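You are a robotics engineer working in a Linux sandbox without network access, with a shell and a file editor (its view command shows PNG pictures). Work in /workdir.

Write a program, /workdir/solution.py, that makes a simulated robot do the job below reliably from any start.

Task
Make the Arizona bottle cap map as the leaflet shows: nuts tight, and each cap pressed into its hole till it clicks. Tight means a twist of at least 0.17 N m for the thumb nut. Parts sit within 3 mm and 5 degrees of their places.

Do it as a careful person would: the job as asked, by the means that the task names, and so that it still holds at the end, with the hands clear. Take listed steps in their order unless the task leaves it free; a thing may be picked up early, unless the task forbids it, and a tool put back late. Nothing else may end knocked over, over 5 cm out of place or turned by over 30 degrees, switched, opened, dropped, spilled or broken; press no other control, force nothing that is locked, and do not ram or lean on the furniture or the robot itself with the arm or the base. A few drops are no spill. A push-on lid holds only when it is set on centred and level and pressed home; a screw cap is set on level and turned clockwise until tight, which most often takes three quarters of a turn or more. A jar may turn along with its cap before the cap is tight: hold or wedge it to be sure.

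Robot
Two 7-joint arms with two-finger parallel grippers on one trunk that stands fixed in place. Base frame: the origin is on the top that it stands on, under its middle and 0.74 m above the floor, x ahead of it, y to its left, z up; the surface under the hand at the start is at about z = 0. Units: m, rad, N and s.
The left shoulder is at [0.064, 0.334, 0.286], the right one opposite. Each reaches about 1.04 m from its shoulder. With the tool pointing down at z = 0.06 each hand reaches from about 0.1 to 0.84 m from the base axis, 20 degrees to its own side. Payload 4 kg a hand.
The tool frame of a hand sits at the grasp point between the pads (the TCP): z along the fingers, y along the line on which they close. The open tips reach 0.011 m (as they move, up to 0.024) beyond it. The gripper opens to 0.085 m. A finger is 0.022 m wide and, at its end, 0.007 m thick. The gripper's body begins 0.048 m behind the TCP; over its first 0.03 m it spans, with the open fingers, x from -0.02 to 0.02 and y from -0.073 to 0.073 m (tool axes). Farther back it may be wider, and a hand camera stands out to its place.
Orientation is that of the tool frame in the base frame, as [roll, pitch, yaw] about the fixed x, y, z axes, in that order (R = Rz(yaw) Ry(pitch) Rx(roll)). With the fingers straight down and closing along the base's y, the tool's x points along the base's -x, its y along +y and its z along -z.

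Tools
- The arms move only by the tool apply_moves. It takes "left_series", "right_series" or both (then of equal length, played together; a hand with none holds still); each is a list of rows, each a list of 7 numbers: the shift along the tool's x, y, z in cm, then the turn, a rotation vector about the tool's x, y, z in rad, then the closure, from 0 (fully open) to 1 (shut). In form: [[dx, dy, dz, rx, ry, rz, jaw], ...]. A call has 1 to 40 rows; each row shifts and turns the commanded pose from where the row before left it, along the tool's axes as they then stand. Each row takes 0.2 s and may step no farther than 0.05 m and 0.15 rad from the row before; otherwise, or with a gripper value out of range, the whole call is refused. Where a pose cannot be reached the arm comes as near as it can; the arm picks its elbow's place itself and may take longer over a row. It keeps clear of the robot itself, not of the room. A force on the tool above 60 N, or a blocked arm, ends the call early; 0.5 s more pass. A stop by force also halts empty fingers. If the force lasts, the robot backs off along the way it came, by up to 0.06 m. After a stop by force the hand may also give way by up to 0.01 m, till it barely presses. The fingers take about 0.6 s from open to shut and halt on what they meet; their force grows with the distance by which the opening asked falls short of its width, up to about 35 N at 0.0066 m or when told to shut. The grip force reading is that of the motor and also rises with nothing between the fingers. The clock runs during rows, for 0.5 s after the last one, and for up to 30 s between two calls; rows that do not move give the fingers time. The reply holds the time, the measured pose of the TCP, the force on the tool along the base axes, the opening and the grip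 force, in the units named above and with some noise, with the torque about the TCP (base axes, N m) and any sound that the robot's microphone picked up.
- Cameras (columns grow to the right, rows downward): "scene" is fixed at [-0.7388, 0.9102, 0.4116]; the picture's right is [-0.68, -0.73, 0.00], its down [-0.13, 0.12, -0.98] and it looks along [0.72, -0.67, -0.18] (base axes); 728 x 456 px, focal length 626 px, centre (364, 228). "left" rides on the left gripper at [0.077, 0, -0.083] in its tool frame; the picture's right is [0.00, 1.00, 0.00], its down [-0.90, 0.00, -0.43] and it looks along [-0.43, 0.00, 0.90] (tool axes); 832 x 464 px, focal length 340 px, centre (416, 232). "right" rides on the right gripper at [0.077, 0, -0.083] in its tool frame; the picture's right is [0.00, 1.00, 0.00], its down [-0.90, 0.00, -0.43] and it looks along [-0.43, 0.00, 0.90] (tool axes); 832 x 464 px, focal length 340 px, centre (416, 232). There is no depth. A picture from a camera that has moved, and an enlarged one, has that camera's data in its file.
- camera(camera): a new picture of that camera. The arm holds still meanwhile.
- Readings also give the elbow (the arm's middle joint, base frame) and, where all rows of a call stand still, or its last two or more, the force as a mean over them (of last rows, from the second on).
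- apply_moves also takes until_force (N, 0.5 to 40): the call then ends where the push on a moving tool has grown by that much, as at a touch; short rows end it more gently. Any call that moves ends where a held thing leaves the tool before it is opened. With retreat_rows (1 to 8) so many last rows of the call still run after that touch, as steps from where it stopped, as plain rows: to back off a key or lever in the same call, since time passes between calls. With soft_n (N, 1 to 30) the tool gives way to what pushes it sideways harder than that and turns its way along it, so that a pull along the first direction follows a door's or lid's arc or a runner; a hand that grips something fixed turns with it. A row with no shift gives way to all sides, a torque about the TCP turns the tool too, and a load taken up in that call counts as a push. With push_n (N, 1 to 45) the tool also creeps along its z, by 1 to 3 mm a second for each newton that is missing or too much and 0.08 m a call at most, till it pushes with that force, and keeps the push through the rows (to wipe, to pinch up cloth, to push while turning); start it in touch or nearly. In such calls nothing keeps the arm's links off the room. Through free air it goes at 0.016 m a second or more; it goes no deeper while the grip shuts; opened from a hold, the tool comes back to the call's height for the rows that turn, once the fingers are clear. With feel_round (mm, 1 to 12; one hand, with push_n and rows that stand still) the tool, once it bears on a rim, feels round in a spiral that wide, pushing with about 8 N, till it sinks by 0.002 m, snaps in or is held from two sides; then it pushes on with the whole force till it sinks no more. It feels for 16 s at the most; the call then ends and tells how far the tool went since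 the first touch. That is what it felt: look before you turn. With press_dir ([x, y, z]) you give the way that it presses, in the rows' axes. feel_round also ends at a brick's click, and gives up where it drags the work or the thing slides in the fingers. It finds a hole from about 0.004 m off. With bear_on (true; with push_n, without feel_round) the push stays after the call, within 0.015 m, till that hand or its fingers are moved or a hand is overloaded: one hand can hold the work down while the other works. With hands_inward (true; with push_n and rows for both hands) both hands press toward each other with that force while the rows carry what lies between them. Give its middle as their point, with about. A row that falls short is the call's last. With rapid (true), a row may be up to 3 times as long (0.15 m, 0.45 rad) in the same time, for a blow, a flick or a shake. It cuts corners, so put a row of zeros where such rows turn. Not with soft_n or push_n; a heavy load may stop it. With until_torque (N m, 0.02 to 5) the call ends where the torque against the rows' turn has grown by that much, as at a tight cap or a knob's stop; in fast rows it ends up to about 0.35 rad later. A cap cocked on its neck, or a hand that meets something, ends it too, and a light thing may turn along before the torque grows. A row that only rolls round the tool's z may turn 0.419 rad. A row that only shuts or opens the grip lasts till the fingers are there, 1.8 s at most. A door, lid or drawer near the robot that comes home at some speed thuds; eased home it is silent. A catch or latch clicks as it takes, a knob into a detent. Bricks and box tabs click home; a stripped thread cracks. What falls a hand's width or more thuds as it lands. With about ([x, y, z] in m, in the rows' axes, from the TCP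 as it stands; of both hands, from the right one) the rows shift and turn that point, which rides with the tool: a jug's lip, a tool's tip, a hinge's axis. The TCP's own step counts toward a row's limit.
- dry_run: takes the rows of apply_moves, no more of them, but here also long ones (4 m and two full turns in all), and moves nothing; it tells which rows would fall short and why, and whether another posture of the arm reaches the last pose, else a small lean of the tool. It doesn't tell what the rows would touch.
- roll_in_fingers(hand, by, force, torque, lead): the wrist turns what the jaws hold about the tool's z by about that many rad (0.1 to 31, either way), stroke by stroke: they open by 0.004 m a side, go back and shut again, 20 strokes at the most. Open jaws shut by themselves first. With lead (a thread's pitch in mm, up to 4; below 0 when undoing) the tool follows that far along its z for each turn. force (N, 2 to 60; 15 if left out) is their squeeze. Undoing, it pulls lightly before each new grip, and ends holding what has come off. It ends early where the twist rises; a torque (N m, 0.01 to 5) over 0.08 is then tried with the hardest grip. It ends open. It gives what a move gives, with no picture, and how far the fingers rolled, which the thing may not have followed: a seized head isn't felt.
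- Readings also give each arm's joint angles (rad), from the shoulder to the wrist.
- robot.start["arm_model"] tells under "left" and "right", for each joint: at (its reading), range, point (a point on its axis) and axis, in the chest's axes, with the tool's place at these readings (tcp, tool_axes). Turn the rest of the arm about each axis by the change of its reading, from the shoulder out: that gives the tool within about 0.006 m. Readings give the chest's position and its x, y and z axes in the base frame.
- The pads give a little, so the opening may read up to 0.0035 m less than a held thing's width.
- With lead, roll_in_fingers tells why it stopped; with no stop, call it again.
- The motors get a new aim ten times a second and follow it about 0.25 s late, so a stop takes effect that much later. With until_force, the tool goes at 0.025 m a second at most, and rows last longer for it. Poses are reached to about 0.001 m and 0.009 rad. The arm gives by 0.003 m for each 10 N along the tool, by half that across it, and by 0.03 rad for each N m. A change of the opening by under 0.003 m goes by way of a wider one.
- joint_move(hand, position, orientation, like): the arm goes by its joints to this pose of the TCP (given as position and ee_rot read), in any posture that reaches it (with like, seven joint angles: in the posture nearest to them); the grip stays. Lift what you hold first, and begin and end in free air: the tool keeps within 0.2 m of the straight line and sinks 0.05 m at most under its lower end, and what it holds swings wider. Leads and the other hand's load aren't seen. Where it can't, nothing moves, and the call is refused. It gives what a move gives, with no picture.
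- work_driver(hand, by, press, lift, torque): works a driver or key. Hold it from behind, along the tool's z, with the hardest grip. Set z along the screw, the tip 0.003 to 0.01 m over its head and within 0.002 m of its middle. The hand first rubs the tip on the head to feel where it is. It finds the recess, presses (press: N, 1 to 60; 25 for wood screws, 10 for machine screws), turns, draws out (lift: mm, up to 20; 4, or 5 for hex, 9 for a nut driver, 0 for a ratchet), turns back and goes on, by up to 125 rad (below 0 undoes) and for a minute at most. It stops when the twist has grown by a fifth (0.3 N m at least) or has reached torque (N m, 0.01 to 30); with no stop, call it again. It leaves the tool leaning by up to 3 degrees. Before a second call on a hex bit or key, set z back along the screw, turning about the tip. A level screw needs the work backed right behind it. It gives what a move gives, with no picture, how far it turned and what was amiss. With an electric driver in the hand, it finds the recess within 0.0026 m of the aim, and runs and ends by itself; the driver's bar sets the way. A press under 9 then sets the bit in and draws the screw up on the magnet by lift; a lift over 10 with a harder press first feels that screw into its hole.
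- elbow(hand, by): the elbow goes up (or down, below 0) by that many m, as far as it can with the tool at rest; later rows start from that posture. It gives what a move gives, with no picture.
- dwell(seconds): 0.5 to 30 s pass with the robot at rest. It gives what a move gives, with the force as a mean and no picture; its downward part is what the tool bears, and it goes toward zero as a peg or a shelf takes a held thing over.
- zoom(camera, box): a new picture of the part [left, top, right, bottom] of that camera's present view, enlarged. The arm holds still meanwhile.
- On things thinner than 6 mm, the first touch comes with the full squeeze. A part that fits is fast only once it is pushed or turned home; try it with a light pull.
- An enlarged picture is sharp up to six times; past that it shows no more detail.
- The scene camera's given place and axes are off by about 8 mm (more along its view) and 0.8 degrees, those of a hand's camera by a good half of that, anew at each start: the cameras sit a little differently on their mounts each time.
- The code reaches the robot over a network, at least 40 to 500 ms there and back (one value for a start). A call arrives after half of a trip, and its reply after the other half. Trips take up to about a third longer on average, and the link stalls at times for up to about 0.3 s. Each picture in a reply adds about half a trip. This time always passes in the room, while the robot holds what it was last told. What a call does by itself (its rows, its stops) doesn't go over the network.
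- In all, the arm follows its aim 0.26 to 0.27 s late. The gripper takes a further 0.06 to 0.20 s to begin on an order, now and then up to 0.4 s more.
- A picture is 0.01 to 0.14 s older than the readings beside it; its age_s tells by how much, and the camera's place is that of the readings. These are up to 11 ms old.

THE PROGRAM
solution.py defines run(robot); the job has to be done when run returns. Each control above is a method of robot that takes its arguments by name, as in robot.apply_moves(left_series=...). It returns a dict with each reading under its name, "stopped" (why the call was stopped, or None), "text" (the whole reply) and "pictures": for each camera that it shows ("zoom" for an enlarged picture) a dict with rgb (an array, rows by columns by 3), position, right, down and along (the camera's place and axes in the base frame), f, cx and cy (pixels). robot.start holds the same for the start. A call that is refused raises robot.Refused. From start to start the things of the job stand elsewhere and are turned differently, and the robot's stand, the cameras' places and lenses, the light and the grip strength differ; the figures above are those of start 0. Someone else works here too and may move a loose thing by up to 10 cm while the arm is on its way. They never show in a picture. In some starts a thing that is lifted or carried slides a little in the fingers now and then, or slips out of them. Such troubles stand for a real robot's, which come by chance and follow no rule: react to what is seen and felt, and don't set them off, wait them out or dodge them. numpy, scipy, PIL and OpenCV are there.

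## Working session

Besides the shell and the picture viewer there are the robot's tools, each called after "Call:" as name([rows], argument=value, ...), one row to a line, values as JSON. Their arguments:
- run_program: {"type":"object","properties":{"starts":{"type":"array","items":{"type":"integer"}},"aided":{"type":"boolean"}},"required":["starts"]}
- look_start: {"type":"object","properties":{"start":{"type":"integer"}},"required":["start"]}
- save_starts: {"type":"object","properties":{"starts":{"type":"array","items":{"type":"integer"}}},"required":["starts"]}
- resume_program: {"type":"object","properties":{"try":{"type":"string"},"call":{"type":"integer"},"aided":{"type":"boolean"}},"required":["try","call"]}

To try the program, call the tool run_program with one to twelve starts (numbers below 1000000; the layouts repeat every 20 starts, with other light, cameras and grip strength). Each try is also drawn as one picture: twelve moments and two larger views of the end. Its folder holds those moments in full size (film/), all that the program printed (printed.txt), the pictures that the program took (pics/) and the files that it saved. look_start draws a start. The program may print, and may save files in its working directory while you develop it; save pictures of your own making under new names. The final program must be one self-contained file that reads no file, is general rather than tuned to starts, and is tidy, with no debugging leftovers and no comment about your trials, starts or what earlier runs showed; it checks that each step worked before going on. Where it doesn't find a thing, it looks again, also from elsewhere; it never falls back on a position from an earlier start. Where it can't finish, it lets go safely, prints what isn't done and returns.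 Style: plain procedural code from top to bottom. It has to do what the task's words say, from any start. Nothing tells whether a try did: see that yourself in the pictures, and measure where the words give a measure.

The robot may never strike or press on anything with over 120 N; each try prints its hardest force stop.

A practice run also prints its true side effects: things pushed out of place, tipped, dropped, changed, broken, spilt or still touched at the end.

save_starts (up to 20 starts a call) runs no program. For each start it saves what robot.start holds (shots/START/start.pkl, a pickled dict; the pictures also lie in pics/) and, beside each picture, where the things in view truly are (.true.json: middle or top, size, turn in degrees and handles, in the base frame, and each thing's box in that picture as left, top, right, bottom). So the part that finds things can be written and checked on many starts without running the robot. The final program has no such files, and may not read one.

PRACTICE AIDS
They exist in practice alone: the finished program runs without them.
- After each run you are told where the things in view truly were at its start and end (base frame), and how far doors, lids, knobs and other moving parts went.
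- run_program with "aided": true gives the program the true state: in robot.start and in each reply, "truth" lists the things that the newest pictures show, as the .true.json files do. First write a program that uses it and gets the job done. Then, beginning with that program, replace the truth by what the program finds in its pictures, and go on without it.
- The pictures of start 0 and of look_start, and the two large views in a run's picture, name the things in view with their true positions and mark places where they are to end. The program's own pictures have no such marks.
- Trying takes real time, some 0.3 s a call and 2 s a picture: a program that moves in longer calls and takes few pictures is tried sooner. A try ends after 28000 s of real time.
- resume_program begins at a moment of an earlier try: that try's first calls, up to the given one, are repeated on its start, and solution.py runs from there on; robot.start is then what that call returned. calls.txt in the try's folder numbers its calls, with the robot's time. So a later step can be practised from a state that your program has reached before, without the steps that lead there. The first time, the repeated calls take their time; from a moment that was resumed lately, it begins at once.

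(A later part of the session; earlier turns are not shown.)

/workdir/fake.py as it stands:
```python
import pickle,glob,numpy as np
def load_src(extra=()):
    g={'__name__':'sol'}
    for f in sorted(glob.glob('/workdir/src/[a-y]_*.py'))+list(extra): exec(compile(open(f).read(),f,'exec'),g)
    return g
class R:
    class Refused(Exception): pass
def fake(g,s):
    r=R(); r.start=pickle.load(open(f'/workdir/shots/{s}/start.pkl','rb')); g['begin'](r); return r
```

```bash
cd /workdir; cat src/k_plan.py src/l_hold.py
```

```text
# ---------------------------------------------------------------- planning grips

def rate(hand, tcp, tool, opening, closed, but=None, hover=HOVER):
    """The cost of working at each tool pose, coming down from above, and the posture to come from."""
    cost = np.full(len(tcp), np.inf)
    above = np.zeros((len(tcp), 7))
    balls = np.vstack([finger_balls(width) for width in (opening, (opening + closed) / 2, closed)])
    fingers = np.minimum(finger_clearance(tcp, tool, balls, but), finger_clearance(tcp + hover * UP, tool, balls, but))
    for swing in (0.0, 0.5, -0.5):
        tried = np.flatnonzero((fingers > 0.0005) & (cost > 0.8))
        if not len(tried):
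            break
        total, gaps = 0, np.inf
        for height in (0, hover):
            joints, awkward = postures(hand, tcp[tried] + height * UP, tool[tried], swing)
            gaps = np.minimum(gaps, clearance(hand, joints, opening, REST[other_hand(hand)]))
            total = total + awkward / 2
        total = np.where(gaps > 0.004, total + 50 * np.maximum(0, 0.025 - gaps), np.inf)
        better = total < cost[tried]
        cost[tried[better]], above[tried[better]] = total[better], joints[better]
    return cost + 400 * np.maximum(0, 0.002 - fingers), above


def cheapest(hand, tcp, tool, opening, closed, extra=0.0, but=None, hover=HOVER):
    """The best of several tool poses for one hand."""
    cost, above = rate(hand, tcp, tool, opening, closed, but, hover)
    cost = cost + extra + 0.06 * np.abs(above - joints_of(hand)).max(1)
    i = cost.argmin()
    return {"cost": cost[i], "hand": hand, "tcp": tcp[i], "tool": tool[i], "above": above[i],
            "opening": opening, "index": i}


def corner_poses(kind, corner, side, lean, sign):
    """Tool poses that bring a lower corner of the pads, the back one for a positive sign, to a point."""
    tool = tool_axes(side, lean)
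    return corner + 0.011 * sign[:, None] * tool[:, :, 0] - tip_reach(2 * SIZE[kind][0]) * tool[:, :, 2], tool


def sides_of(part):
    axis = part["axis"]
    return SIDES if abs(axis[2]) > 0.97 else np.arctan2(axis[1], axis[0]) + np.array([0, np.pi])


def grips(part, leans):
    """Tool poses that take a part across its round side, and a cap across its rim."""
    kind, middle = part["kind"], part["centre"]
    side, lean = (v.ravel() for v in np.meshgrid(sides_of(part), leans))
    inset = np.sign(lean) * np.interp(np.abs(lean), [0.17, 0.45, 0.8, 1.05], [0.010, 0.005, 0, -0.003])
    if kind == "cap":
        middle, depth = middle - SIZE[kind][1] / 2 * part["axis"], np.interp(np.abs(lean), [0, 0.26], [0.0031, 0.0053])
    else:
        depth = min(half_height(kind, part["axis"]) - TIPS_ABOVE_FOOT[kind], 0.007)
    return corner_poses(kind, middle - np.outer(depth, UP) - inset[:, None] * heading(side), side, lean, np.sign(lean))


def skirt_grips(cap):
    """Tool poses that take a cap whose rim lies on something: only the corners of the pads hold on its sloping skirt."""
    side, sign = (v.ravel() for v in np.meshgrid(sides_of(cap), (1, -1)))
    corner = cap["centre"] - 0.002 * cap["axis"] - 0.001 * sign[:, None] * heading(side)
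    return corner_poses("cap", corner, side, sign * SKIRT_LEAN - np.arcsin(heading(side) @ cap["axis"]), sign)


def upright_lean(kind, axis):
    """The lean of the tool at which a part stands upright, for its axis in the tool frame. A spacer has no wrong end."""
    ends = 2 if kind == "spacer" else 1
    return wrap(ends * (np.arctan2(axis[..., 0], -axis[..., 2]) - LEAN_RANGE.mean())) / ends + LEAN_RANGE.mean()


def tilt_cost(tilt):
    """The cost of letting go of a part at a tilt; from beyond the last bound it would not fall upright."""
    return 2 * np.maximum(0, np.abs(tilt) - 0.2) + 5 * (np.abs(tilt) > 1.17)


def plan_grip(hand, part, leans, onward, relay, whim=0.0):
    """The best grip on a part. onward is the cost of putting it on its seat at each lean, relay that of setting it down first."""
    kind, width = part["kind"], 2 * SIZE[part["kind"]][0]
    tcp, tool = grips(part, leans)
    plain = len(tcp)
    if kind == "cap" and part["axis"][2] > 0.8 and len(leans) > 1:
        tcp, tool = (np.concatenate(both) for both in zip((tcp, tool), skirt_grips(part)))
    needed = upright_lean(kind, part["axis"] @ tool)
    off = np.abs(needed[:, None] - leans)
    direct = np.where(off.min(1) < 0.1, onward[off.argmin(1)], np.inf)
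    indirect = relay + tilt_cost(needed - np.clip(needed, *LEAN_RANGE))
    extra = (np.minimum(direct, indirect) + 0.8 * np.abs(lean_of(tool)) + 1.5 * (np.arange(len(tcp)) >= plain)
             + world["random"].uniform(0, whim, len(tcp)))
    plan = cheapest(hand, tcp, tool, width + 0.012, width, extra, part)
    return dict(plan, part=part, direct=(direct < indirect)[plan["index"]], skirt=plan["index"] >= plain)


def put_costs(hand, kind, seat, leans):
    """The cost of putting a part on its seat, for each lean of the tool. A nut is turned from straight above."""
    width = 2 * SIZE[kind][0]
    tcp, tool = grips({"kind": kind, "centre": seat + 0.01 * (kind == "cap") * UP, "axis": UP}, leans)
    costs = rate(hand, tcp, tool, width + 0.008, width)[0].reshape(len(leans), -1).min(1)
    return np.where((leans == 0) | (kind != "nut"), costs + 0.15 * (not at_rest(other_hand(hand))), np.inf)


def held_lean():
    """The lean of the tool at which the held part stands upright."""
    lean = upright_lean(kind_of(world["held"]["name"]), world["held"]["turn"][:, 2])
    return lean if abs(lean) > 0.07 else 0.0


def lowest_of_hand(tool):
    """How far the hand reaches below the centre of the held part, for each of some tool axes."""
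    held = world["held"]
    width = 2 * SIZE[kind_of(held["name"])][0]
    balls = np.vstack([finger_balls(width), hand_balls(width)])
    return -(carried(balls, -tool @ held["centre"], tool)[..., 2] - balls[:, 3]).min(1)


def plan_put(seat):
    """How to put the held part upright on its seat, or as near above it as the fingers allow."""
    held = world["held"]
    kind = kind_of(held["name"])
    width, tool = 2 * SIZE[kind][0], tool_axes(SIDES, held_lean())
    short = np.maximum(0, support(seat) + 0.002 + lowest_of_hand(tool) - seat[2])
    tcp = seat + np.outer(short, UP) - tool @ held["centre"]
    plan = cheapest(held["hand"], tcp, tool, width + 0.008, width, hover=SEAT_HOVER[kind])
    if np.isinf(plan["cost"]):
        raise Trouble(f"the {held['name']} part cannot be put in its place with this grip")
    return plan


def plan_above(kind, seat, hands=HANDS):
    """How to work on a part on its seat from straight above."""
    width = 2 * SIZE[kind][0]
    tcp = np.tile(seat + (tip_reach(width) + (0.002 if kind == "cap" else -0.002)) * UP, (len(SIDES), 1))
    plan = min((cheapest(hand, tcp, tool_axes(SIDES), width + 0.008, width, hover=SEAT_HOVER[kind]) for hand in hands),
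               key=lambda plan: plan["cost"])
    if np.isinf(plan["cost"]):
        raise Trouble(f"no hand can get above the {kind}'s place")
    return plan


def best_grip(name, seat, whim):
    """The plan for taking the next part: straight from above where that goes well, else with any lean.

    A part that has strayed onto the plaque comes first, since it is in the way there."""
    parts = [part for part in world["loose"] if part["name"] == name]
    parts = [part for part in parts if from_block(part["centre"] * [1, 1, 0], *world["blocks"]["plaque"]) < 0] or parts
    for leans in (LEANS[:1], LEANS):
        onward = {hand: put_costs(hand, kind_of(name), seat, leans) for hand in HANDS}
        relay = RELAY_COST + min(costs[0] for costs in onward.values())
        best = min((plan_grip(hand, part, leans, onward[hand], relay, whim) for part in parts for hand in HANDS), key=lambda plan: plan["cost"])
        if best["cost"] < RELAY_COST - 0.5:
            break
    return best


def free_spots(on_pegs):
    """Clear and level places at the height of their floor, or the empty pegs."""
    if on_pegs:
        return [np.append(at[:2], top) for at, _, top in world["posts"]["pegs"] if not is_taken(at, 0.025)]
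    spots = level_grid((0.14, -0.46), (0.52, world["map"][1] + 0.1), 0.015, 0).reshape(-1, 3)
    spots[:, 2] = support(spots)
    around = spots[:, None] + np.vstack([radius * heading(SIDES) for radius in (0.008, 0.016, 0.024, 0.032)]) + 0.005 * UP
    level = (support(around) == spots[:, 2:]).all(1) & (spots[:, 2] <= PLAQUE_TOP)
    return list(spots[level & (from_kit(around).min(1) > 0.004) & (from_room(spots) > 0.04)])


def plan_set_down(seat):
    """How to set the held part down as upright as may be, where it can be taken again for its seat."""
    held = world["held"]
    hand, kind, axis = held["hand"], kind_of(held["name"]), held["turn"][:, 2]
    needed, width = upright_lean(kind, axis), 2 * SIZE[kind][0]
    leans = np.clip(needed, *LEAN_RANGE) * (np.array([1, 0.9, 0.75, 0.55]) if abs(needed) > 0.4 else np.ones(1))
    side, lean = (v.ravel() for v in np.meshgrid(SIDES, leans))
    tool = tool_axes(side, lean)
    feet = np.array([half_height(kind, turn @ axis) for turn in tool])
    clear = np.maximum(feet, 0.002 + lowest_of_hand(tool))
    onward = {name: put_costs(name, kind, seat, LEANS[:1]) for name in HANDS}
    plans = []
    for on_pegs in (True, False) if kind == "cap" and abs(needed) < 0.7 else (False,):
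        heights = feet if on_pegs else clear
        spots = sorted(free_spots(on_pegs), key=lambda spot: np.linalg.norm(spot[:2] - [0.33, seat[1] - 0.15]))
        for spot in spots[::max(1, len(spots) // 20)]:
            tcp = spot + np.outer(heights, UP) - tool @ held["centre"]
            plan = cheapest(hand, tcp, tool, width + 0.01, width, tilt_cost(needed - lean) + 60 * (heights - feet))
            if np.isfinite(plan["cost"]):
                part = {"name": held["name"], "kind": kind, "centre": spot + half_height(kind, UP) * UP, "axis": UP}
                again = min(plan_grip(name, dict(part, centre=spot + 0.01 * UP), LEANS[:1], onward[name], 6)["cost"] for name in HANDS)
                away = np.linalg.norm(plan["tcp"] - pose_of(hand)[0])
                plans.append(dict(plan, part=part, cost=plan["cost"] + min(again, 6) + 2 * (not on_pegs) + 2 * away))
    if not plans:
        raise Trouble(f"there is no room to set the {held['name']} part down")
    return min(plans, key=lambda plan: plan["cost"])


def plan_roll(plan):
    """The posture above a nut from which the hand can roll clockwise the farthest, and that angle."""
    hand = plan["hand"]
    joints = np.tile(postures(hand, plan["tcp"][None], plan["tool"][None], plan["above"][2])[0], (55, 1))
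    _, axes, _, tool = forward(hand, joints[0])
    joints[:, 6] = np.linspace(-2.7, 2.7, 55) * np.sign(axes[0, 6] @ tool[0, :, 2])
    gaps = clearance(hand, joints, plan["opening"], REST[other_hand(hand)])
    _, first, last = max((min(gaps[first:last + 1].min(), 0.018) * 250 + 0.1 * (last - first) - 0.02 * abs(first + last - 54), first, last)
                         for first in range(55) for last in range(first + 8, min(first + 37, 55)))
    return np.append(plan["above"][:6], joints[first, 6]), 0.1 * (last - first)


# ---------------------------------------------------------------- taking and holding parts

def go_above(plan):
    make_room(plan["hand"])
    if not world["held"]:
        set_jaws(plan["hand"], plan["opening"])
    travel(plan["hand"], plan["above"])


def hold(hand, name, centre, turn, balls):
    """Note where a thing sits in the hand; balls (x, y, z, radius) cover it in its own frame."""
    tcp, tool = pose_of(hand)
    centre, turn = (centre - tcp) @ tool, tool.T @ turn
    world["held"] = {"hand": hand, "name": name, "centre": centre, "turn": turn,
                     "balls": [(*(centre + turn @ ball[:3]), ball[3]) for ball in np.array(balls, float)]}


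def let_go(hand, opening, height=HOVER):
    world["held"] = None
    set_jaws(hand, opening)
    lift(hand, height)


def forget(part):
    world["loose"] = [other for other in world["loose"] if other is not part]


def look_again(hand, part):
    """See a part anew from above it, and return it as it is now, or None where it has gone."""
    forget(part)
    seen = identify(snap(hand, part["centre"], 0.085), part["centre"], 0.022, [part["name"]], part)
    if seen and (seen["score"] > SURE_SCORE[part["kind"]] or is_same(seen, part)):
        world["loose"].append(seen)
        return seen
    return None


def pick(part, plan):
    """Go down around a part, grip it and lift it. Tells whether the hand has it."""
    hand, tcp, tool, kind = plan["hand"], plan["tcp"], plan["tool"], part["kind"]
    settle(hand, tcp + 0.022 * UP, tool)
    if slide(hand, tcp, tool, step=0.003, until_force=4)["stopped"] and pose_of(hand)[0][2] > tcp[2] + 0.002:
        lift(hand, HOVER - 0.01)
        return False
    settle(hand, tcp, tool)
    set_jaws(hand, SKIRT_SQUEEZE if plan["skirt"] else RIM_SQUEEZE if kind == "cap" else 0.0)
    if plan["skirt"]:
        lift(hand, 0.005, step=0.00025)
    least, most = (-0.0062, -0.003) if plan["skirt"] else (-0.0016 if kind == "cap" else -0.003, 0.0032)
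    if is_empty(hand) or not least < reading(hand, "gripper_width") - 2 * SIZE[kind][0] < most:
        let_go(hand, plan["opening"])
        return False
    forget(part)
    at, tool = pose_of(hand)
    across, centre = tool[:, 1], part["centre"] + 0.003 * plan["skirt"] * UP
    hold(hand, part["name"], centre + across * ((at - centre) @ across),
         with_axis(unit(part["axis"] - across * (part["axis"] @ across))), [(0, 0, 0, SIZE[kind][0] + 0.002)])
    try:
        lift(hand, 0.012, step=0.003)
    except Trouble:
        world["lost at"].pop()
        world["loose"].append(part)
        let_go(hand, plan["opening"], HOVER - 0.012)
        return False
    lift(hand, HOVER - 0.012)
    return True


def refit_held():
    """See how the part sits between the fingers, since it may have slid."""
    held = world["held"]
    tcp, tool = pose_of(held["hand"])
    view = in_tool_frame(snap(held["hand"], tcp + tool @ held["centre"], 0.055))
    outline, slack = part_outline(kind_of(held["name"])), np.array([0.001, 0.0004, 0.001, 0.02, 0.06, 1e-4])
    fits = []
    for sunk, tipped in ((0, 0), (0.004, 0), (0, 0.4), (0, -0.4), (0.004, 0.4), (0.004, -0.4)):
        centre, turn, score = fit_outline([view], outline, held["centre"] - sunk * UP @ tool,
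                                          Rotation.from_rotvec([0, tipped, 0]).as_matrix() @ held["turn"], slack, (0.003, 0.0015, 0.0008))
        fits.append((score - 0.04 * bool(sunk or tipped), centre, turn))
    score, centre, turn = max(fits, key=lambda fit: fit[0])
    if score > 0.25:
        held.update(centre=centre, turn=turn)


def set_down(seat):
    """Set the held part down so that it can be taken anew."""
    refit_held()
    plan = plan_set_down(seat)
    go_above(plan)
    settle(plan["hand"], plan["tcp"] + 0.014 * UP, plan["tool"])
    slide(plan["hand"], plan["tcp"] - 0.0015 * UP, plan["tool"], step=0.0015, until_force=3)
    world["loose"].append(plan["part"])
    let_go(plan["hand"], plan["opening"])


def fetch(name, seat):
    """Get a part into a hand that can put it on its seat, setting it down on the way where one grip cannot do both."""
    unseen = None
    for tries in range(16):
        find_missing(name)
        plan = best_grip(name, seat, 0.15 * tries)
        thought = plan["part"]
        if np.isinf(plan["cost"]):
            forget(thought)
            world["lost at"].append(thought["centre"])
            continue
        go_above(plan)
        part = look_again(plan["hand"], thought)
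        if part is None and unseen and is_same(thought, unseen):
            part = thought
            world["loose"].append(part)
        if part is None:
            unseen = thought
            world["lost at"].append(thought["centre"])
        elif is_same(part, thought) and pick(part, dict(plan, tcp=plan["tcp"] + part["centre"] - thought["centre"])):
            if plan["direct"]:
                return plan["hand"]
            set_down(seat)
    raise Trouble(f"no {name} part could be picked up")


def poise(seat, height, most_change):
    """Hold the part upright at a height above its seat, and give the tool pose that puts it on the seat."""
    held = world["held"]
    hand, (_, tool) = held["hand"], pose_of(held["hand"])
    settle(hand, seat + height * UP - tool @ held["centre"], tool)
    refit_held()
    if abs(held_lean() - lean_of(tool)) > most_change:
        raise Trouble(f"the {held['name']} part sits aslant in the fingers")
    tool = tool_axes(side_of(tool), held_lean())
    return seat - tool @ held["centre"], tool


def lower_on_stud(seat, most_change, most_short):
    """Lower the held part over a stud to within most_short of its seat, trying a little to each side where it stops sooner."""
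    hand, name = world["held"]["hand"], world["held"]["name"]
    entry = STUD_TOP + SIZE[name][1] / 2 + 0.0025 - seat[2]
    tcp, tool = poise(seat, entry + 0.0055, most_change)
    for shift in (0 * UP, 0 * UP, *0.0011 * heading(SIDES[::6])):
        settle(hand, tcp + shift + entry * UP, tool)
        slide(hand, tcp + shift - 0.003 * UP, tool, step=0.001, until_force=4)
        if pose_of(hand)[0][2] - tcp[2] < most_short:
            return
        lift(hand, tcp[2] + entry - pose_of(hand)[0][2])
    raise Trouble(f"the {name} does not go onto its stud")


def lower_to_hole(seat):
    """Bring the held cap as low over its hole as the fingers allow."""
    hand = world["held"]["hand"]
    tcp, tool = poise(seat, 0.018, 0.3)
    tcp[2] += max(0.003, MAP_TOP + 0.0008 + lowest_of_hand(tool[None])[0] - seat[2])
    slide(hand, tcp, tool, step=0.002, until_force=2)
    if pose_of(hand)[0][2] > tcp[2] + 0.002:
        raise Trouble("something lies in the cap's way")
    settle(hand, tcp, tool)
```

```bash
cd /workdir; cat src/m_steps.py src/y_begin.py src/z_main.py dev2.py dev3.py
```

```text
# ---------------------------------------------------------------- the steps of the leaflet

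def mark_fitted(name, place):
    world["fitted"].append((name, place))
    world.update({"clicked": False, "lost at": []})
    set_map(world["map"])


def find_stud(hand, place):
    """Shift the map by where a close picture shows one of its studs."""
    top = placed(world["map"], STUDS[place], STUD_TOP)
    centre, _, score = fit_outline([snap(hand, top - 0.005 * UP, 0.04)], lambda eye: bare_stud(eye, place), top, np.eye(3),
                                   np.array([0.003, 0.003, 1e-6, 1e-6, 1e-6, 1e-6]), (0.003, 0.0015, 0.0008, 0.0005))
    if score < 0.2:
        raise Trouble("a stud is not where it was")
    set_map(world["map"] + [*(centre - top)[:2], 0])


def follow_map(hand):
    """Correct the map's pose by the cutout's holes in the hand's picture."""
    pose, score = fit_board([snap(hand)], cutout_outline, world["map"], MAP_TOP)
    if score < 0.2:
        raise Trouble("the map is not where it was")
    set_map(pose)


def seen_on_seat(view, name, place):
    """The part as a close picture shows it upright at its seat, or None. A nut may be high on its stud, a cap beside its hole."""
    seat, kind = seat_of(name, place), kind_of(name)
    fits = [fit_part([view], kind, seat + height * UP, UP) for height in ((0, 0.0035, 0.007) if kind == "nut" else (0,))]
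    if kind == "cap":
        fits.append(find_part(view, kind, seat + 0.002 * UP, DRAW_REACH))
    part = max((fit for fit in fits if not is_empty_hole(view, fit)), key=lambda fit: fit["score"], default=None)
    reach = DRAW_REACH if kind == "cap" else 0.005
    if part and part["score"] > 0.3 and part["axis"][2] > 0.9 and np.linalg.norm((part["centre"] - seat)[:2]) < reach:
        return part
    return None


def fell_on_seat(name, place):
    """A part that has gone astray, where it lies at its very seat, or None."""
    return seen_on_seat(close_up(seat_of(name, place), 0.075), name, place) if name in missing() else None


def fit_spacer(name, place):
    if not fell_on_seat(name, place):
        hand = fetch(name, seat_of(name, place))
        go_above(plan_put(seat_of(name, place)))
        find_stud(hand, place)
        lower_on_stud(seat_of(name, place), 0.2, 0.003)
        let_go(hand, 0.028, 0.05)
        if not seen_on_seat(snap(hand, seat_of(name, place)), name, place):
            world["lost at"].append(seat_of(name, place))
            raise Trouble("the spacer is not on its stud")
    mark_fitted(name, place)


def plan_cutout():
    """A hand, and two holes for its fingers, that serve both where the cutout lies and on the map."""
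    centre, turn = world["cutout"]
    clear = max(STUD_TOP, world["blocks"]["cutout"][2] + 0.003)
    plans = []
    for first, second in [pair[::order] for pair in HOLE_PAIRS for order in (1, -1)]:
        line = HOLES[second] - HOLES[first]
        apart, tool = np.linalg.norm(line), tool_axes(np.arctan2(line[1], line[0]) + np.pi / 2)
        opening = apart - 0.0094
        tcp = np.append(HOLES[first] + line / 2, tip_reach(opening))
        at = centre + turn @ tcp
        at[2] = max(at[2], support(at) + tcp[2]) + 0.004 + 0.04 * np.hypot(*turn[2, :2])
        extra = 25 * np.linalg.norm(tcp[:2] - CUTOUT_BALANCE) + 0.3 * (apart < 0.05) + world["random"].uniform(0, 0.2)
        for hand in HANDS:
            take = cheapest(hand, at[None], (turn @ tool)[None], opening, opening)
            put = cheapest(hand, placed(world["map"], tcp[None, :2], clear + tcp[2]),
                           (about_z(world["map"][2]) @ tool)[None], apart, apart)
            plans.append(dict(take, cost=take["cost"] + put["cost"] + extra, grip=(tcp, tool), put=put))
    best = min(plans, key=lambda plan: plan["cost"])
    if np.isinf(best["cost"]):
        raise Trouble("no hand can carry the cutout to the plaque")
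    return best


def take_cutout(plan):
    """Put the fingers through two holes, pinch the wood between them and lift the cutout."""
    hand, opening = plan["hand"], plan["opening"]
    go_above(plan)
    centre, turn, score = fit_cutout(snap(hand), *world["cutout"], (0.004, 0.002, 0.001))
    if score < 0.3:
        raise Trouble("the cutout is not where it was")
    tcp, tool = centre + turn @ plan["grip"][0], turn @ plan["grip"][1]
    settle(hand, tcp - 0.007 * tool[:, 2], tool)
    slide(hand, tcp + 0.0062 * tool[:, 2], tool, step=0.001, until_force=3)
    if (pose_of(hand)[0] - tcp) @ tool[:, 2] < 0.004:
        raise Trouble("the fingers do not go into the cutout's holes")
    set_jaws(hand, opening - 0.004)
    slide(hand, tcp + 0.011 * tool[:, 2], tool, step=0.001, until_force=3)
    set_jaws(hand, 0.0)
    if abs(reading(hand, "gripper_width") - (opening - 0.0075)) > 0.005:
        let_go(hand, opening)
        raise Trouble("the fingers do not hold the cutout")
    hold(hand, "cutout", centre, turn, [(x, y, 0, 0.016) for x in np.linspace(-0.085, 0.085, 7) for y in np.linspace(-0.104, 0.104, 8)])
    slide(hand, np.array([*tcp[:2], max(centre[2] + 0.045, 0.095) + plan["grip"][0][2]]), about_z(flat_pose(centre, turn)[2]) @ plan["grip"][1], step=0.008)
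    del world["blocks"]["cutout"]


def lower_cutout(pose, top, height):
    """Lower the held cutout level to a pose, and tell how far above it stopped."""
    held = world["held"]
    hand = held["hand"]
    for look in (True, False):
        tool = about_z(pose[2]) @ held["turn"].T
        tcp = np.append(pose[:2], top) - tool @ held["centre"]
        settle(hand, tcp + height * UP, tool)
        if look:
            centre, turn, score = fit_cutout(in_tool_frame(snap(hand)), held["centre"], held["turn"], (0.004, 0.002, 0.001))
            held.update({"centre": centre, "turn": turn} if score > 0.3 else {})
    slide(hand, tcp - 0.004 * UP, tool, step=0.001, until_force=6)
    return pose_of(hand)[0][2] - tcp[2]


def fit_cutout_on_studs(name, place):
    locate_cutout()
    locate_map()
    plan = plan_cutout()
    hand = plan["hand"]
    try:
        take_cutout(plan)
        travel(hand, plan["put"]["above"])
        if lower_cutout(world["map"], MAP_TOP, 0.025) > 0.003:
            lift(hand, HOVER - 0.015)
            travel(hand, plan["above"])
            pose = world["blocks"]["rest"][0]
            lower_cutout(pose, CUTOUT_TOP_ON_REST, 0.025)
            let_go(hand, plan["opening"] - 0.001)
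            set_cutout(np.append(pose[:2], CUTOUT_TOP_ON_REST), about_z(pose[2]))
            raise Trouble("the cutout does not go onto the studs")
    finally:
        if world["lost at"] and "cutout" not in world["blocks"]:
            set_cutout(np.append(world["lost at"].pop()[:2], STUD_TOP), world["cutout"][1])
    let_go(hand, plan["opening"] - 0.001, 0.09)
    centre, turn, score = fit_cutout(snap(hand), np.append(world["map"][:2], MAP_TOP), about_z(world["map"][2]), (0.004, 0.002, 0.001))
    set_cutout(centre, turn)
    if score < 0.3 or abs(centre[2] - MAP_TOP) > 0.003 or turn[2, 2] < 0.999:
        raise Trouble("the cutout does not lie flat on the spacers")
    mark_fitted(name, place)


def roll(hand, angle, step, sink, **options):
    """Roll the tool clockwise about its z, sinking as it does."""
    count = int(abs(angle) / step) + 1
    return play(hand, [[0, 0, sink / count, 0, 0, angle / count]] * count, **options)


def twist(hand, opening, angle, step, torque):
    """One stroke on the nut between the fingers: grip, roll, let go and roll back. Tells whether it met that torque."""
    _, start = pose_of(hand)
    set_jaws(hand, opening)
    if reading(hand, "gripper_width") < NUT_WIDTH - 0.0018:
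        raise Trouble("the nut is not between the fingers")
    stopped = roll(hand, angle, step, angle * THREAD_PITCH / (2 * np.pi), until_torque=torque)["stopped"]
    set_jaws(hand, NUT_WIDTH + 0.009)
    tcp, tool = pose_of(hand)
    rolled = angle / 2 + wrap(Rotation.from_matrix(start.T @ tool).as_rotvec()[2] - angle / 2)
    roll(hand, -rolled, 0.41, tcp[2] - NUT_GRIP_HEIGHT)
    return "torque" in (stopped or "")


def screw_down(hand, stroke):
    """Run the nut down its stud with a moderate grip, then tighten it slowly with the hardest, to well past what is asked."""
    set_jaws(hand, 0.0)
    moderate = NUT_WIDTH - 0.0066 * min(1, RUNNING_SQUEEZE / max(reading(hand, "grasp_force"), 1))
    for count in range(int(75 / stroke)):
        seated = twist(hand, moderate, stroke, 0.3, 0.11) or count * stroke > 45
        if seated and twist(hand, 0.0, 0.8, 0.025, TIGHT):
            if not twist(hand, 0.0, 0.8, 0.025, TIGHT + 0.1):
                twist(hand, 0.0, 0.8, 0.025, TIGHT + 0.1)
            return
    raise Trouble("the nut does not get tight")


def touch(hand, point, force):
    """Press the shut finger tips down on a point, and tell the height at which they meet that force."""
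    tool, tcp = tool_axes(side_of(pose_of(hand)[1])), point + tip_reach(0) * UP
    set_jaws(hand, 0.0)
    settle(hand, tcp + 0.008 * UP, tool)
    slide(hand, tcp - (0.003 + 0.0004 * force) * UP, tool, step=0.001, until_force=force)
    return pose_of(hand)[0][2] - tip_reach(0)


def fit_nut(name, place):
    on_stud = fell_on_seat(name, place)
    plan = plan_above(name, seat_of(name, place), HANDS if on_stud else [fetch(name, seat_of(name, place))])
    hand, (above, stroke) = plan["hand"], plan_roll(plan)
    go_above(dict(plan, above=above))
    follow_map(hand)
    if on_stud:
        tcp, tool = np.append(seat_of(name, place)[:2], NUT_GRIP_HEIGHT), tool_axes(side_of(pose_of(hand)[1]))
        settle(hand, tcp + 0.025 * UP, tool)
        slide(hand, tcp, tool, step=0.003, until_force=4)
    else:
        find_stud(hand, place)
        lower_on_stud(seat_of(name, place), 0.1, 0.0078)
    world["held"] = None
    world["lost at"].append(seat_of(name, place))
    screw_down(hand, stroke)
    let_go(hand, 0.036, 0.05)
    follow_map(hand)
    top = seat_of(name, place) + SIZE[name][1] / 2 * UP
    if abs(touch(hand, top, 3) - top[2]) > 0.0015:
        raise Trouble("the nut is not screwed down")
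    lift(hand, 0.05)
    mark_fitted(name, place)


def draw_into_hole(hand, name, place):
    """See that a cap lies in its hole; one that lies beside it is drawn there under the finger tips."""
    seat = seat_of(name, place)
    for tries in range(5):
        cap = seen_on_seat(snap(hand, seat, 0.075), name, place)
        if not cap:
            break
        way = (seat - cap["centre"]) * [1, 1, 0]
        if np.linalg.norm(way) < 0.0022 + 0.0006 * tries:
            return
        touch(hand, cap["centre"] + SIZE["cap"][1] / 2 * UP, 2)
        slide(hand, pose_of(hand)[0] + way, step=0.0015, push_n=3)
        lift(hand, 0.04)
        set_jaws(hand, CAP_RELEASE)
    raise Trouble("the cap does not lie in its hole")


def press_home(hand, place):
    """Press a cap into its hole till it clicks."""
    top = seat_of("cap", place) + SIZE["cap"][1] / 2 * UP
    for force in (18, 30):
        height = touch(hand, top, force)
        if world["clicked"]:
            break
    lift(hand, 0.05)
    if not world["clicked"] and not top[2] - 0.0015 < height < top[2] - 0.0002:
        raise Trouble("the cap does not go home in its hole")


def fit_cap(name, place):
    hand = None
    if not fell_on_seat(name, place):
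        hand = fetch(name, seat_of(name, place))
        go_above(plan_put(seat_of(name, place)))
        follow_map(hand)
        lower_to_hole(seat_of(name, place))
        world["clicked"] = False
        let_go(hand, CAP_RELEASE, 0.035)
    world["lost at"].append(seat_of(name, place))
    if hand is None or abs(lean_of(pose_of(hand)[1])) > 0.1:
        plan = plan_above("cap", seat_of(name, place))
        hand = plan["hand"]
        go_above(plan)
        follow_map(hand)
    draw_into_hole(hand, name, place)
    press_home(hand, place)
    mark_fitted(name, place)


def begin(robot):
    """Start with cautious guesses for the room, until it has been seen."""
    world.clear()
    world.update({"robot": robot, "reply": robot.start, "asked opening": dict.fromkeys(HANDS, FULL_OPEN),
                  "mount": {hand: np.zeros(6) for hand in HANDS}, "blocks": {}, "posts": {"pegs": [], "map": []},
                  "blocked": {hand: [] for hand in HANDS}, "loose": [], "held": None, "fitted": [], "lost at": [], "clicked": False, "random": np.random.default_rng(0),
                  "back wall": 0.635, "side wall": -0.475, "sill end": 0.155,
                  "leaflet": (np.array([0.40, 0.05, 0.0]), 0.35)})
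    world["bases"] = {hand: np.array(robot.start["arm_model"][hand]["point"][0][:2]) for hand in HANDS}


def rise():
    """Draw both hands up and back, clear of the work."""
    for hand in HANDS:
        x, y, z = pose_of(hand)[0]
        slide(hand, np.array([min(x, 0.42), max(y, -0.38), max(z, 0.35)]))


# ---------------------------------------------------------------- the job

def back_off(seat):
    """After trouble: raise the hands from the work, and set down a part that is still held."""
    for hand in HANDS:
        if pose_of(hand)[0][2] < 0.1:
            if not world["held"] and not is_empty(hand):
                set_jaws(hand, min(reading(hand, "gripper_width") + 0.008, FULL_OPEN))
            lift(hand, 0.05)
    if world["held"] and world["held"]["name"] != "cutout":
        set_down(seat)


def attempt(label, step, *arguments, recover=None, tries=10):
    """Do a step; where it goes wrong, recover and try anew."""
    for count in range(tries):
        try:
            if count and recover:
                recover()
            return step(*arguments)
        except Missing:
            raise
        except Trouble as trouble:
            print(f"{label}: {trouble}")
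    raise Trouble(f"{label} went wrong too often")


def assemble():
    """The leaflet's steps in their order. Within one, places near the tray come first, so that caps cross few open holes."""
    steps = {"spacer": fit_spacer, "cutout": fit_cutout_on_studs, "nut": fit_nut}
    for group in (("spacer",), ("cutout",), ("nut",), ("white", "red", "yellow"), ("blue",)):
        for name, place in sorted((step for step in STEPS if step[0] in group), key=lambda step: seat_of(*step)[1]):
            attempt(f"{name} {place + 1}", steps.get(name, fit_cap), name, place,
                    recover=lambda: (back_off(seat_of(name, place)), locate_map()))


def withdraw():
    """Leave both hands empty and clear of the work."""
    back_off(np.array([0.33, 0.0, MAP_TOP]))
    for hand in HANDS:
        make_room(hand)


def run(robot):
    begin(robot)
    try:
        attempt("survey", survey, tries=3)
        assemble()
    except Trouble as trouble:
        print("Stopped:", trouble)
    try:
        attempt("withdrawing", withdraw, tries=3)
    except Trouble as trouble:
        print("Stopped:", trouble)
    left = [f"{name} {place + 1}" for name, place in STEPS if (name, place) not in world["fitted"]]
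    print("Not done: " + ", ".join(left) if left else "The map is finished.")

# ======== dev logging (not part of the final program)
import pickle,builtins,functools,time,traceback,copy
np.set_printoptions(precision=4,suppress=True,linewidth=200)
LOG=open('log.txt','w');DEV={'n':0,'depth':0,'meta':{}}
def log(*a): builtins.print('%4d %6.1f '%(DEV['n'],world['reply']['clock'])+'. '*DEV['depth']+' '.join(map(str,a)),file=LOG,flush=True)
def print(*a,**k):
    if not k: log('PRINT',*a)
    builtins.print(*a,**k)
def brief(x):
    if isinstance(x,dict):
        if 'rgb' in x: return 'V%d'%x['picture'].get('n',0)
        if 'above' in x: return 'plan(%s %.2f lean %.0f side %.0f tcp %s%s)'%(x['hand'],x['cost'],np.degrees(np.arcsin(x['tool'][2,0])),np.degrees(np.arctan2(x['tool'][1,0],x['tool'][0,0])),x['tcp'],' INDIRECT'*(not x.get('direct',True))+' SKIRT'*bool(x.get('skirt')))
        if 'kind' in x: return '%s(%s%s %.2f)'%(x.get('name',x['kind']),x['centre'],'' if x['axis'][2]>.9999 else x['axis'].round(2),x.get('score',0))
        if 'turn' in x: return 'held(%s %s ax %s)'%(x['name'],x['centre'],x['turn'][:,2].round(3))
        return '{}'
    if isinstance(x,np.ndarray): return str(x) if x.size<8 else ('z'+str(x[:,2].round(3)) if x.shape==(3,3) else 'A%d'%len(x))
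    if isinstance(x,(list,tuple)): return '['+','.join(map(brief,x))+']' if len(x)<6 else 'L%d'%len(x)
    if isinstance(x,(float,np.floating)): return '%.4f'%x
    return '' if callable(x) else str(x)
def traced(name,enter=False,after=None):
    f=globals()[name]
    def w(*a,**k):
        if enter: log('>',name,*map(brief,a))
        DEV['depth']+=enter
        try: r=f(*a,**k)
        finally: DEV['depth']-=enter
        if not enter or r is not None or after: log('<' if enter else '=',name,*([] if enter else map(brief,a)),'->',brief(r),after() if after else '')
        return r
    globals()[name]=w
for _n in 'survey calibrate inspect locate_map locate_cutout fit_spacer fit_cutout_on_studs fit_nut fit_cap set_down back_off screw_down take_cutout overview lower_on_stud lower_to_hole draw_into_hole'.split(): traced(_n,True)
traced('refit_held',False,lambda:brief(world['held']))
traced('fit_mount',False,lambda:world['mount'])
traced('find_room',False,lambda:(world['leaflet'],world['side wall'],world['back wall']))
traced('find_stud',False,lambda:world['map'])
traced('list_caps',False,lambda:Counter(p['name'] for p in world['loose']))
for _n in 'identify best_grip plan_set_down plan_roll plan_cutout pick poise lower_cutout touch seen_on_seat plan_put fit_board fit_cutout'.split(): traced(_n)
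class Counting:
    def __init__(s,r): s.r=r; s.start=r.start; s.Refused=r.Refused
    def __getattr__(s,name):
        def w(**k):
            if world.get('reply',{}).get('clock',0)>DEV.get('cap',1900): raise RuntimeError('dev time cap')
            DEV['n']+=1; r=getattr(s.r,name)(**k)
            for p in r.get('pictures',{}).values():
                p['n']=DEV['n']; h=k.get('camera')
                if h:
                    st={a:b for a,b in world.items() if a not in('robot','random','reply')}; st['reply']={a:b for a,b in world['reply'].items() if a not in('pictures','truth')}
                    META.write(pickle.dumps((DEV['n'],h,{a:b for a,b in p.items() if a!='rgb'},st,r.get('truth')))); META.flush()
            if name in('apply_moves','joint_move','roll_in_fingers'):
                h=k.get('hand') or('left' if 'left_series' in k else 'right'); rows=k.get(h+'_series',[0,0]); heard=[l for l in r['text'].split('\n') if 'heard' in l]
                CALLS.write('%d %.1f %s %s %d p %s F %s M %s w %.4f g %.1f j %s %s %s\n'%(DEV['n'],r['clock'],name[0],h[0],len(rows),r[h+'_position'],r[h+'_contact_force'],r[h+'_moment'],r[h+'_gripper_width'],r[h+'_grasp_force'],np.round(r[h+'_joint angles'],2).tolist(),r['stopped'] or '',heard or ''));CALLS.flush()
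                if heard or (r['stopped'] and 'as much as was asked' not in r['stopped']) or 'until_torque' in k or (len(rows)==1 and r[h+'_grasp_force']>3 and r[h+'_gripper_width']>.005 and not np.any(rows[0][:6])):
                    log('  !',h[0],'z',r[h+'_position'][2],'F',r[h+'_contact_force'],'Mz',r[h+'_moment'][2],'w',r[h+'_gripper_width'],'g',r[h+'_grasp_force'],(r['stopped'] or '')[:110],heard or '')
            return r
        return w
META=open('meta.pk','wb');CALLS=open('moves.txt','w');_run=run
def run(robot):
    t0=time.time()
    try: _run(Counting(robot))
    except Exception: log('CRASH',traceback.format_exc()); builtins.print(traceback.format_exc()[-600:])
    log('END real %.0f cpu %.0f'%(time.time()-t0,time.process_time()))

# ======== fault injection (dev only)
DEV.update(cap=1750,p=.5,R=np.random.default_rng(0),armed=False,spare=set(),label='')
_travel,_let_go,_attempt,_survey=travel,let_go,attempt,survey
def travel(hand,goal):
    h=world['held'];R=DEV['R']
    if h and h['hand']==hand and DEV['armed'] and h['name'] not in DEV['spare']:
        DEV['armed']=False
        if R.random()<DEV['p']:
            at,tool=pose_of(hand);to=forward(hand,goal)[2][0];to[2]=max(to[2],at[2]);f=R.uniform(.05,1.)
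            n=int(np.linalg.norm(to-at)*f/.035)+1;d=100*tool.T@(to-at)*f/n;c=float(np.clip(1-world['asked opening'][hand]/FULL_OPEN,0,1))
            o=float(np.clip(1-(reading(hand,'gripper_width')+.007)/FULL_OPEN,0,1))
            log('INJECT drop',h['name'],at+(to-at)*f)
            if h['name']=='cutout': DEV['spare'].add('cutout')
            call('apply_moves',**{hand+'_series':[[*d,0,0,0,o if i>=n-2 else c] for i in range(n)]+[[0]*6+[o]]*2+[[0]*6+[c]]*3})
    return _travel(hand,goal)
def let_go(hand,opening,height=HOVER):
    R=DEV['R']
    if opening==CAP_RELEASE and world['held'] and R.random()<.25:
        d=R.uniform(.003,.016)*heading(R.uniform(0,6.28));log('INJECT offset',d);lift(hand,.003);slide(hand,pose_of(hand)[0]+d,until_force=3)
    return _let_go(hand,opening,height)
_hold=hold
def hold(hand,name,*a):
    DEV['armed']=name=='cutout' or DEV.setdefault('drops',Counter())[DEV['label']]<2
    DEV.setdefault('drops',Counter())[DEV['label']]+=1
    return _hold(hand,name,*a)
def survey():
    _survey()
    seed=int(abs(world['robot'].start['left_position'][0])*1e4)+SEED;DEV['R']=np.random.default_rng(seed);DEV['armed']=False;DEV['spare']=set()
    DEV['mode']=MODE(seed);log('MODE',DEV['mode'])
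    if DEV['mode']=='caps':
        STEPS[:]=[s for s in STEPS if s[0]!='nut'];DEV['spare']={'spacer','cutout'}
    else: DEV['p']=.65
def attempt(label,step,*a,**k):
    DEV['label']=label
    if not a: return _attempt(label,step,*a,**k)
    try: return _attempt(label,step,*a,**dict(k,tries=5))
    except Trouble as t:
        log('GIVEUP',label,t)
        if a[0]=='cutout': raise
        STEPS.remove(a);back_off(seat_of(*a))
SEED=0
MODE=lambda s:('caps','all')[s%2]
```

```bash
cd /workdir; cat data.py | head -80; time python3 sim.py
```

```text
from fake import *
import json,cv2
np.set_printoptions(precision=4,suppress=True,linewidth=170)
def rdir(s): return f'/workdir/runs/{"010" if s<10 else "011"}_start{s}'
def views(g,s,d=None,pat='sv*.pkl'):
    return [g['as_view'](**pickle.load(open(f,'rb'))) for f in sorted(glob.glob((d or rdir(s))+'/'+pat))]
def truth(s):
    seen={}
    for f in glob.glob(f'/workdir/shots/{s}/pics/*.true.json'):
        for t in json.load(open(f))['things']: seen[(t['name'],tuple(t['centre']))]=t
    T=list(seen.values())
    extra={0:[(0.052,-0.069,0.006),(0.065,-0.139,0.006)],16:[(0.215,-0.274,0.006)]}.get(s,[])
    return T+[dict(name='spacer',centre=list(c),yaw=0,tilt=0) for c in extra]
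def save(name,im): cv2.imwrite('/workdir/v/'+name,np.clip(im,0,255).astype(np.uint8)[...,::-1] if im.ndim==3 else np.clip(im,0,255).astype(np.uint8))
def grid(ims,cols):
    H=max(i.shape[0] for i in ims);W=max(i.shape[1] for i in ims)
    ims=[np.pad(i if i.ndim==3 else np.dstack([i]*3),((0,H-i.shape[0]+2),(0,W-i.shape[1]+2),(0,0))) for i in ims]
    while len(ims)%cols: ims.append(np.zeros_like(ims[0]))
    return np.vstack([np.hstack(ims[i:i+cols]) for i in range(0,len(ims),cols)])
def ortho(g,v,x0,x1,y0,y1,res,z):
    X,Y=np.meshgrid(np.arange(x1,x0,-res),np.arange(y1,y0,-res),indexing='ij')
    uv=(g['project'](v,np.stack([X,Y,np.full_like(X,z)],-1))-0.5).astype(np.float32)
    return cv2.remap(v['rgb'],uv[...,0],uv[...,1],cv2.INTER_LINEAR)
def ready(g,s):
    fake(g,s); g['world']['mount'].update(pickle.load(open('/workdir/mounts.pkl','rb'))[s]); return views(g,s)
def scene(g,s):
    fake(g,s); g['world'].update(pickle.load(open('/workdir/scenes.pkl','rb'))[s]); return views(g,s)
def run_world(g,d):
    s=int(d.split('start')[-1]); fake(g,s); g['world'].update(pickle.load(open(d+'/W.pk','rb'))); return s
def V1(g,d,n): return g['as_view'](**pickle.load(open(f'{d}/{n}.pkl','rb')))
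def draw(g,v,outline,c,R,im=None,col=(0,255,0)):
    im=np.ascontiguousarray(v['rgb'].clip(0,255).astype(np.uint8)) if im is None else im
    P,_=outline((v['at']-c)@R)
    for u in g['project'](v,c+P@R.T)-0.5: cv2.circle(im,tuple(int(x) for x in np.round(np.clip(u,-9999,9999)*16)),16,col,-1,cv2.LINE_AA,4)
    return im
_M={}
def meta(d):
    if d not in _M:
        f=open(f'/workdir/runs/{d}/meta.pk','rb');_M[d]={}
        while True:
            try: m=pickle.load(f);_M[d][m[0]]=m
            except EOFError: break
    return _M[d]
def pic(d,n):
    fs=sorted((f for f in glob.glob(f'/workdir/runs/{d}/pics/*.png') if '/000_' not in f),key=lambda f:int(f.split('/')[-1].split('_')[0]))
    assert len(fs)==len(meta(d)),(len(fs),len(meta(d)))
    return cv2.imread(fs[sorted(meta(d)).index(n)])[...,::-1].copy()
def at(g,d,n):
    """restore the world as it was at picture n; returns the view"""
    _,h,p,st,tr=meta(d)[n];fake(g,int(d.split('start')[-1])%20);import copy;g['world'].update(copy.deepcopy(st));g['TRUTH']=tr
    return g['as_view'](h,dict(p,rgb=pic(d,n)),st['reply'][h+'_gripper_width'])
def upgrade(g):
    W=g['world'];W.setdefault('sill end',W['back wall']-.58)
    if W['back wall']!=.635: W['sill end']=W['back wall']-.58
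    for k,(p,h,t) in list(W['blocks'].items()):
        if np.ndim(h)==1: W['blocks'][k]=(p,g['OUTLINE'] if k=='cutout' else g['SQUARE']*h,t)
_at,_scene=at,scene
def at(g,d,n):
    v=_at(g,d,n);upgrade(g);return v
def scene(g,s):
    v=_scene(g,s);upgrade(g);return v
0  174 0.018 right [ 0.17 -0.    0.02  1.49 -0.11  1.76  2.77] 163
1  156 0.041 right [-2.24 -0.77 -1.28  1.68 -0.74  1.69 -2.18] 0
2  191 0.007 right [ 0.18  0.39  0.82  1.41 -0.29  1.46 -2.5 ] 0
3 no free way for the right arm 11 0.082 left [ 0.43  0.54 -0.32  1.04  0.16  1.58  2.44] 7
4 no free way for the right arm 7 0.072 right [ 0.81  0.26  1.23  1.63 -0.25  1.42 -2.69] 0
5  153 0.008 right [-0.95  0.23 -1.4   1.66  0.23  1.45  2.67] 0
6  159 0.051 right [-0.22  0.04  0.31  1.68 -0.01  1.43 -2.61] 0
7  144 0.028 right [ 0.03  0.06  0.49  1.7  -0.03  1.39 -2.67] 0
8 no free way for the right arm 7 0.066 right [ 0.62  0.33  1.1   1.49 -0.29  1.5  -2.66] 0
9  175 0.017 right [ 0.17 -0.    0.02  1.49 -0.11  1.76  2.77] 164
10  153 -0.003 right [-0.78  0.28 -1.33  1.61  0.27  1.46  2.57] 0
11 no free way for the right arm 5 0.034 right [ 0.52  0.32  0.99  1.65 -0.27  1.33 -2.62] 0
12  174 0.051 right [ 0.19  0.05  0.02  1.5  -0.12  1.76  2.77] 162
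13 no free way for the right arm 5 0.038 right [ 0.61  0.4   1.21  1.52 -0.37  1.48 -2.53] 0
14 no free way for the right arm 7 0.104 right [ 0.8   0.3   1.22  1.59 -0.29  1.45 -2.7 ] 2
15  189 0.078 right [ 0.59  0.19  0.82  1.52 -0.11  1.48 -2.86] 23
16 no free way for the right arm 9 0.040 right [ 0.75  0.15  0.99  1.62 -0.13  1.44 -2.9 ] 4
17  190 0.073 right [ 0.37  0.39  0.85  1.61 -0.31  1.28 -2.61] 0
18  172 -0.002 right [-0.68  0.33 -1.28  1.65  0.32  1.4   2.5 ] 0
19 no free way for the right arm 5 0.041 right [ 0.55  0.33  1.04  1.66 -0.3   1.32 -2.59] 0
real	0m24.949s
user	0m25.067s
sys	0m0.060s
```

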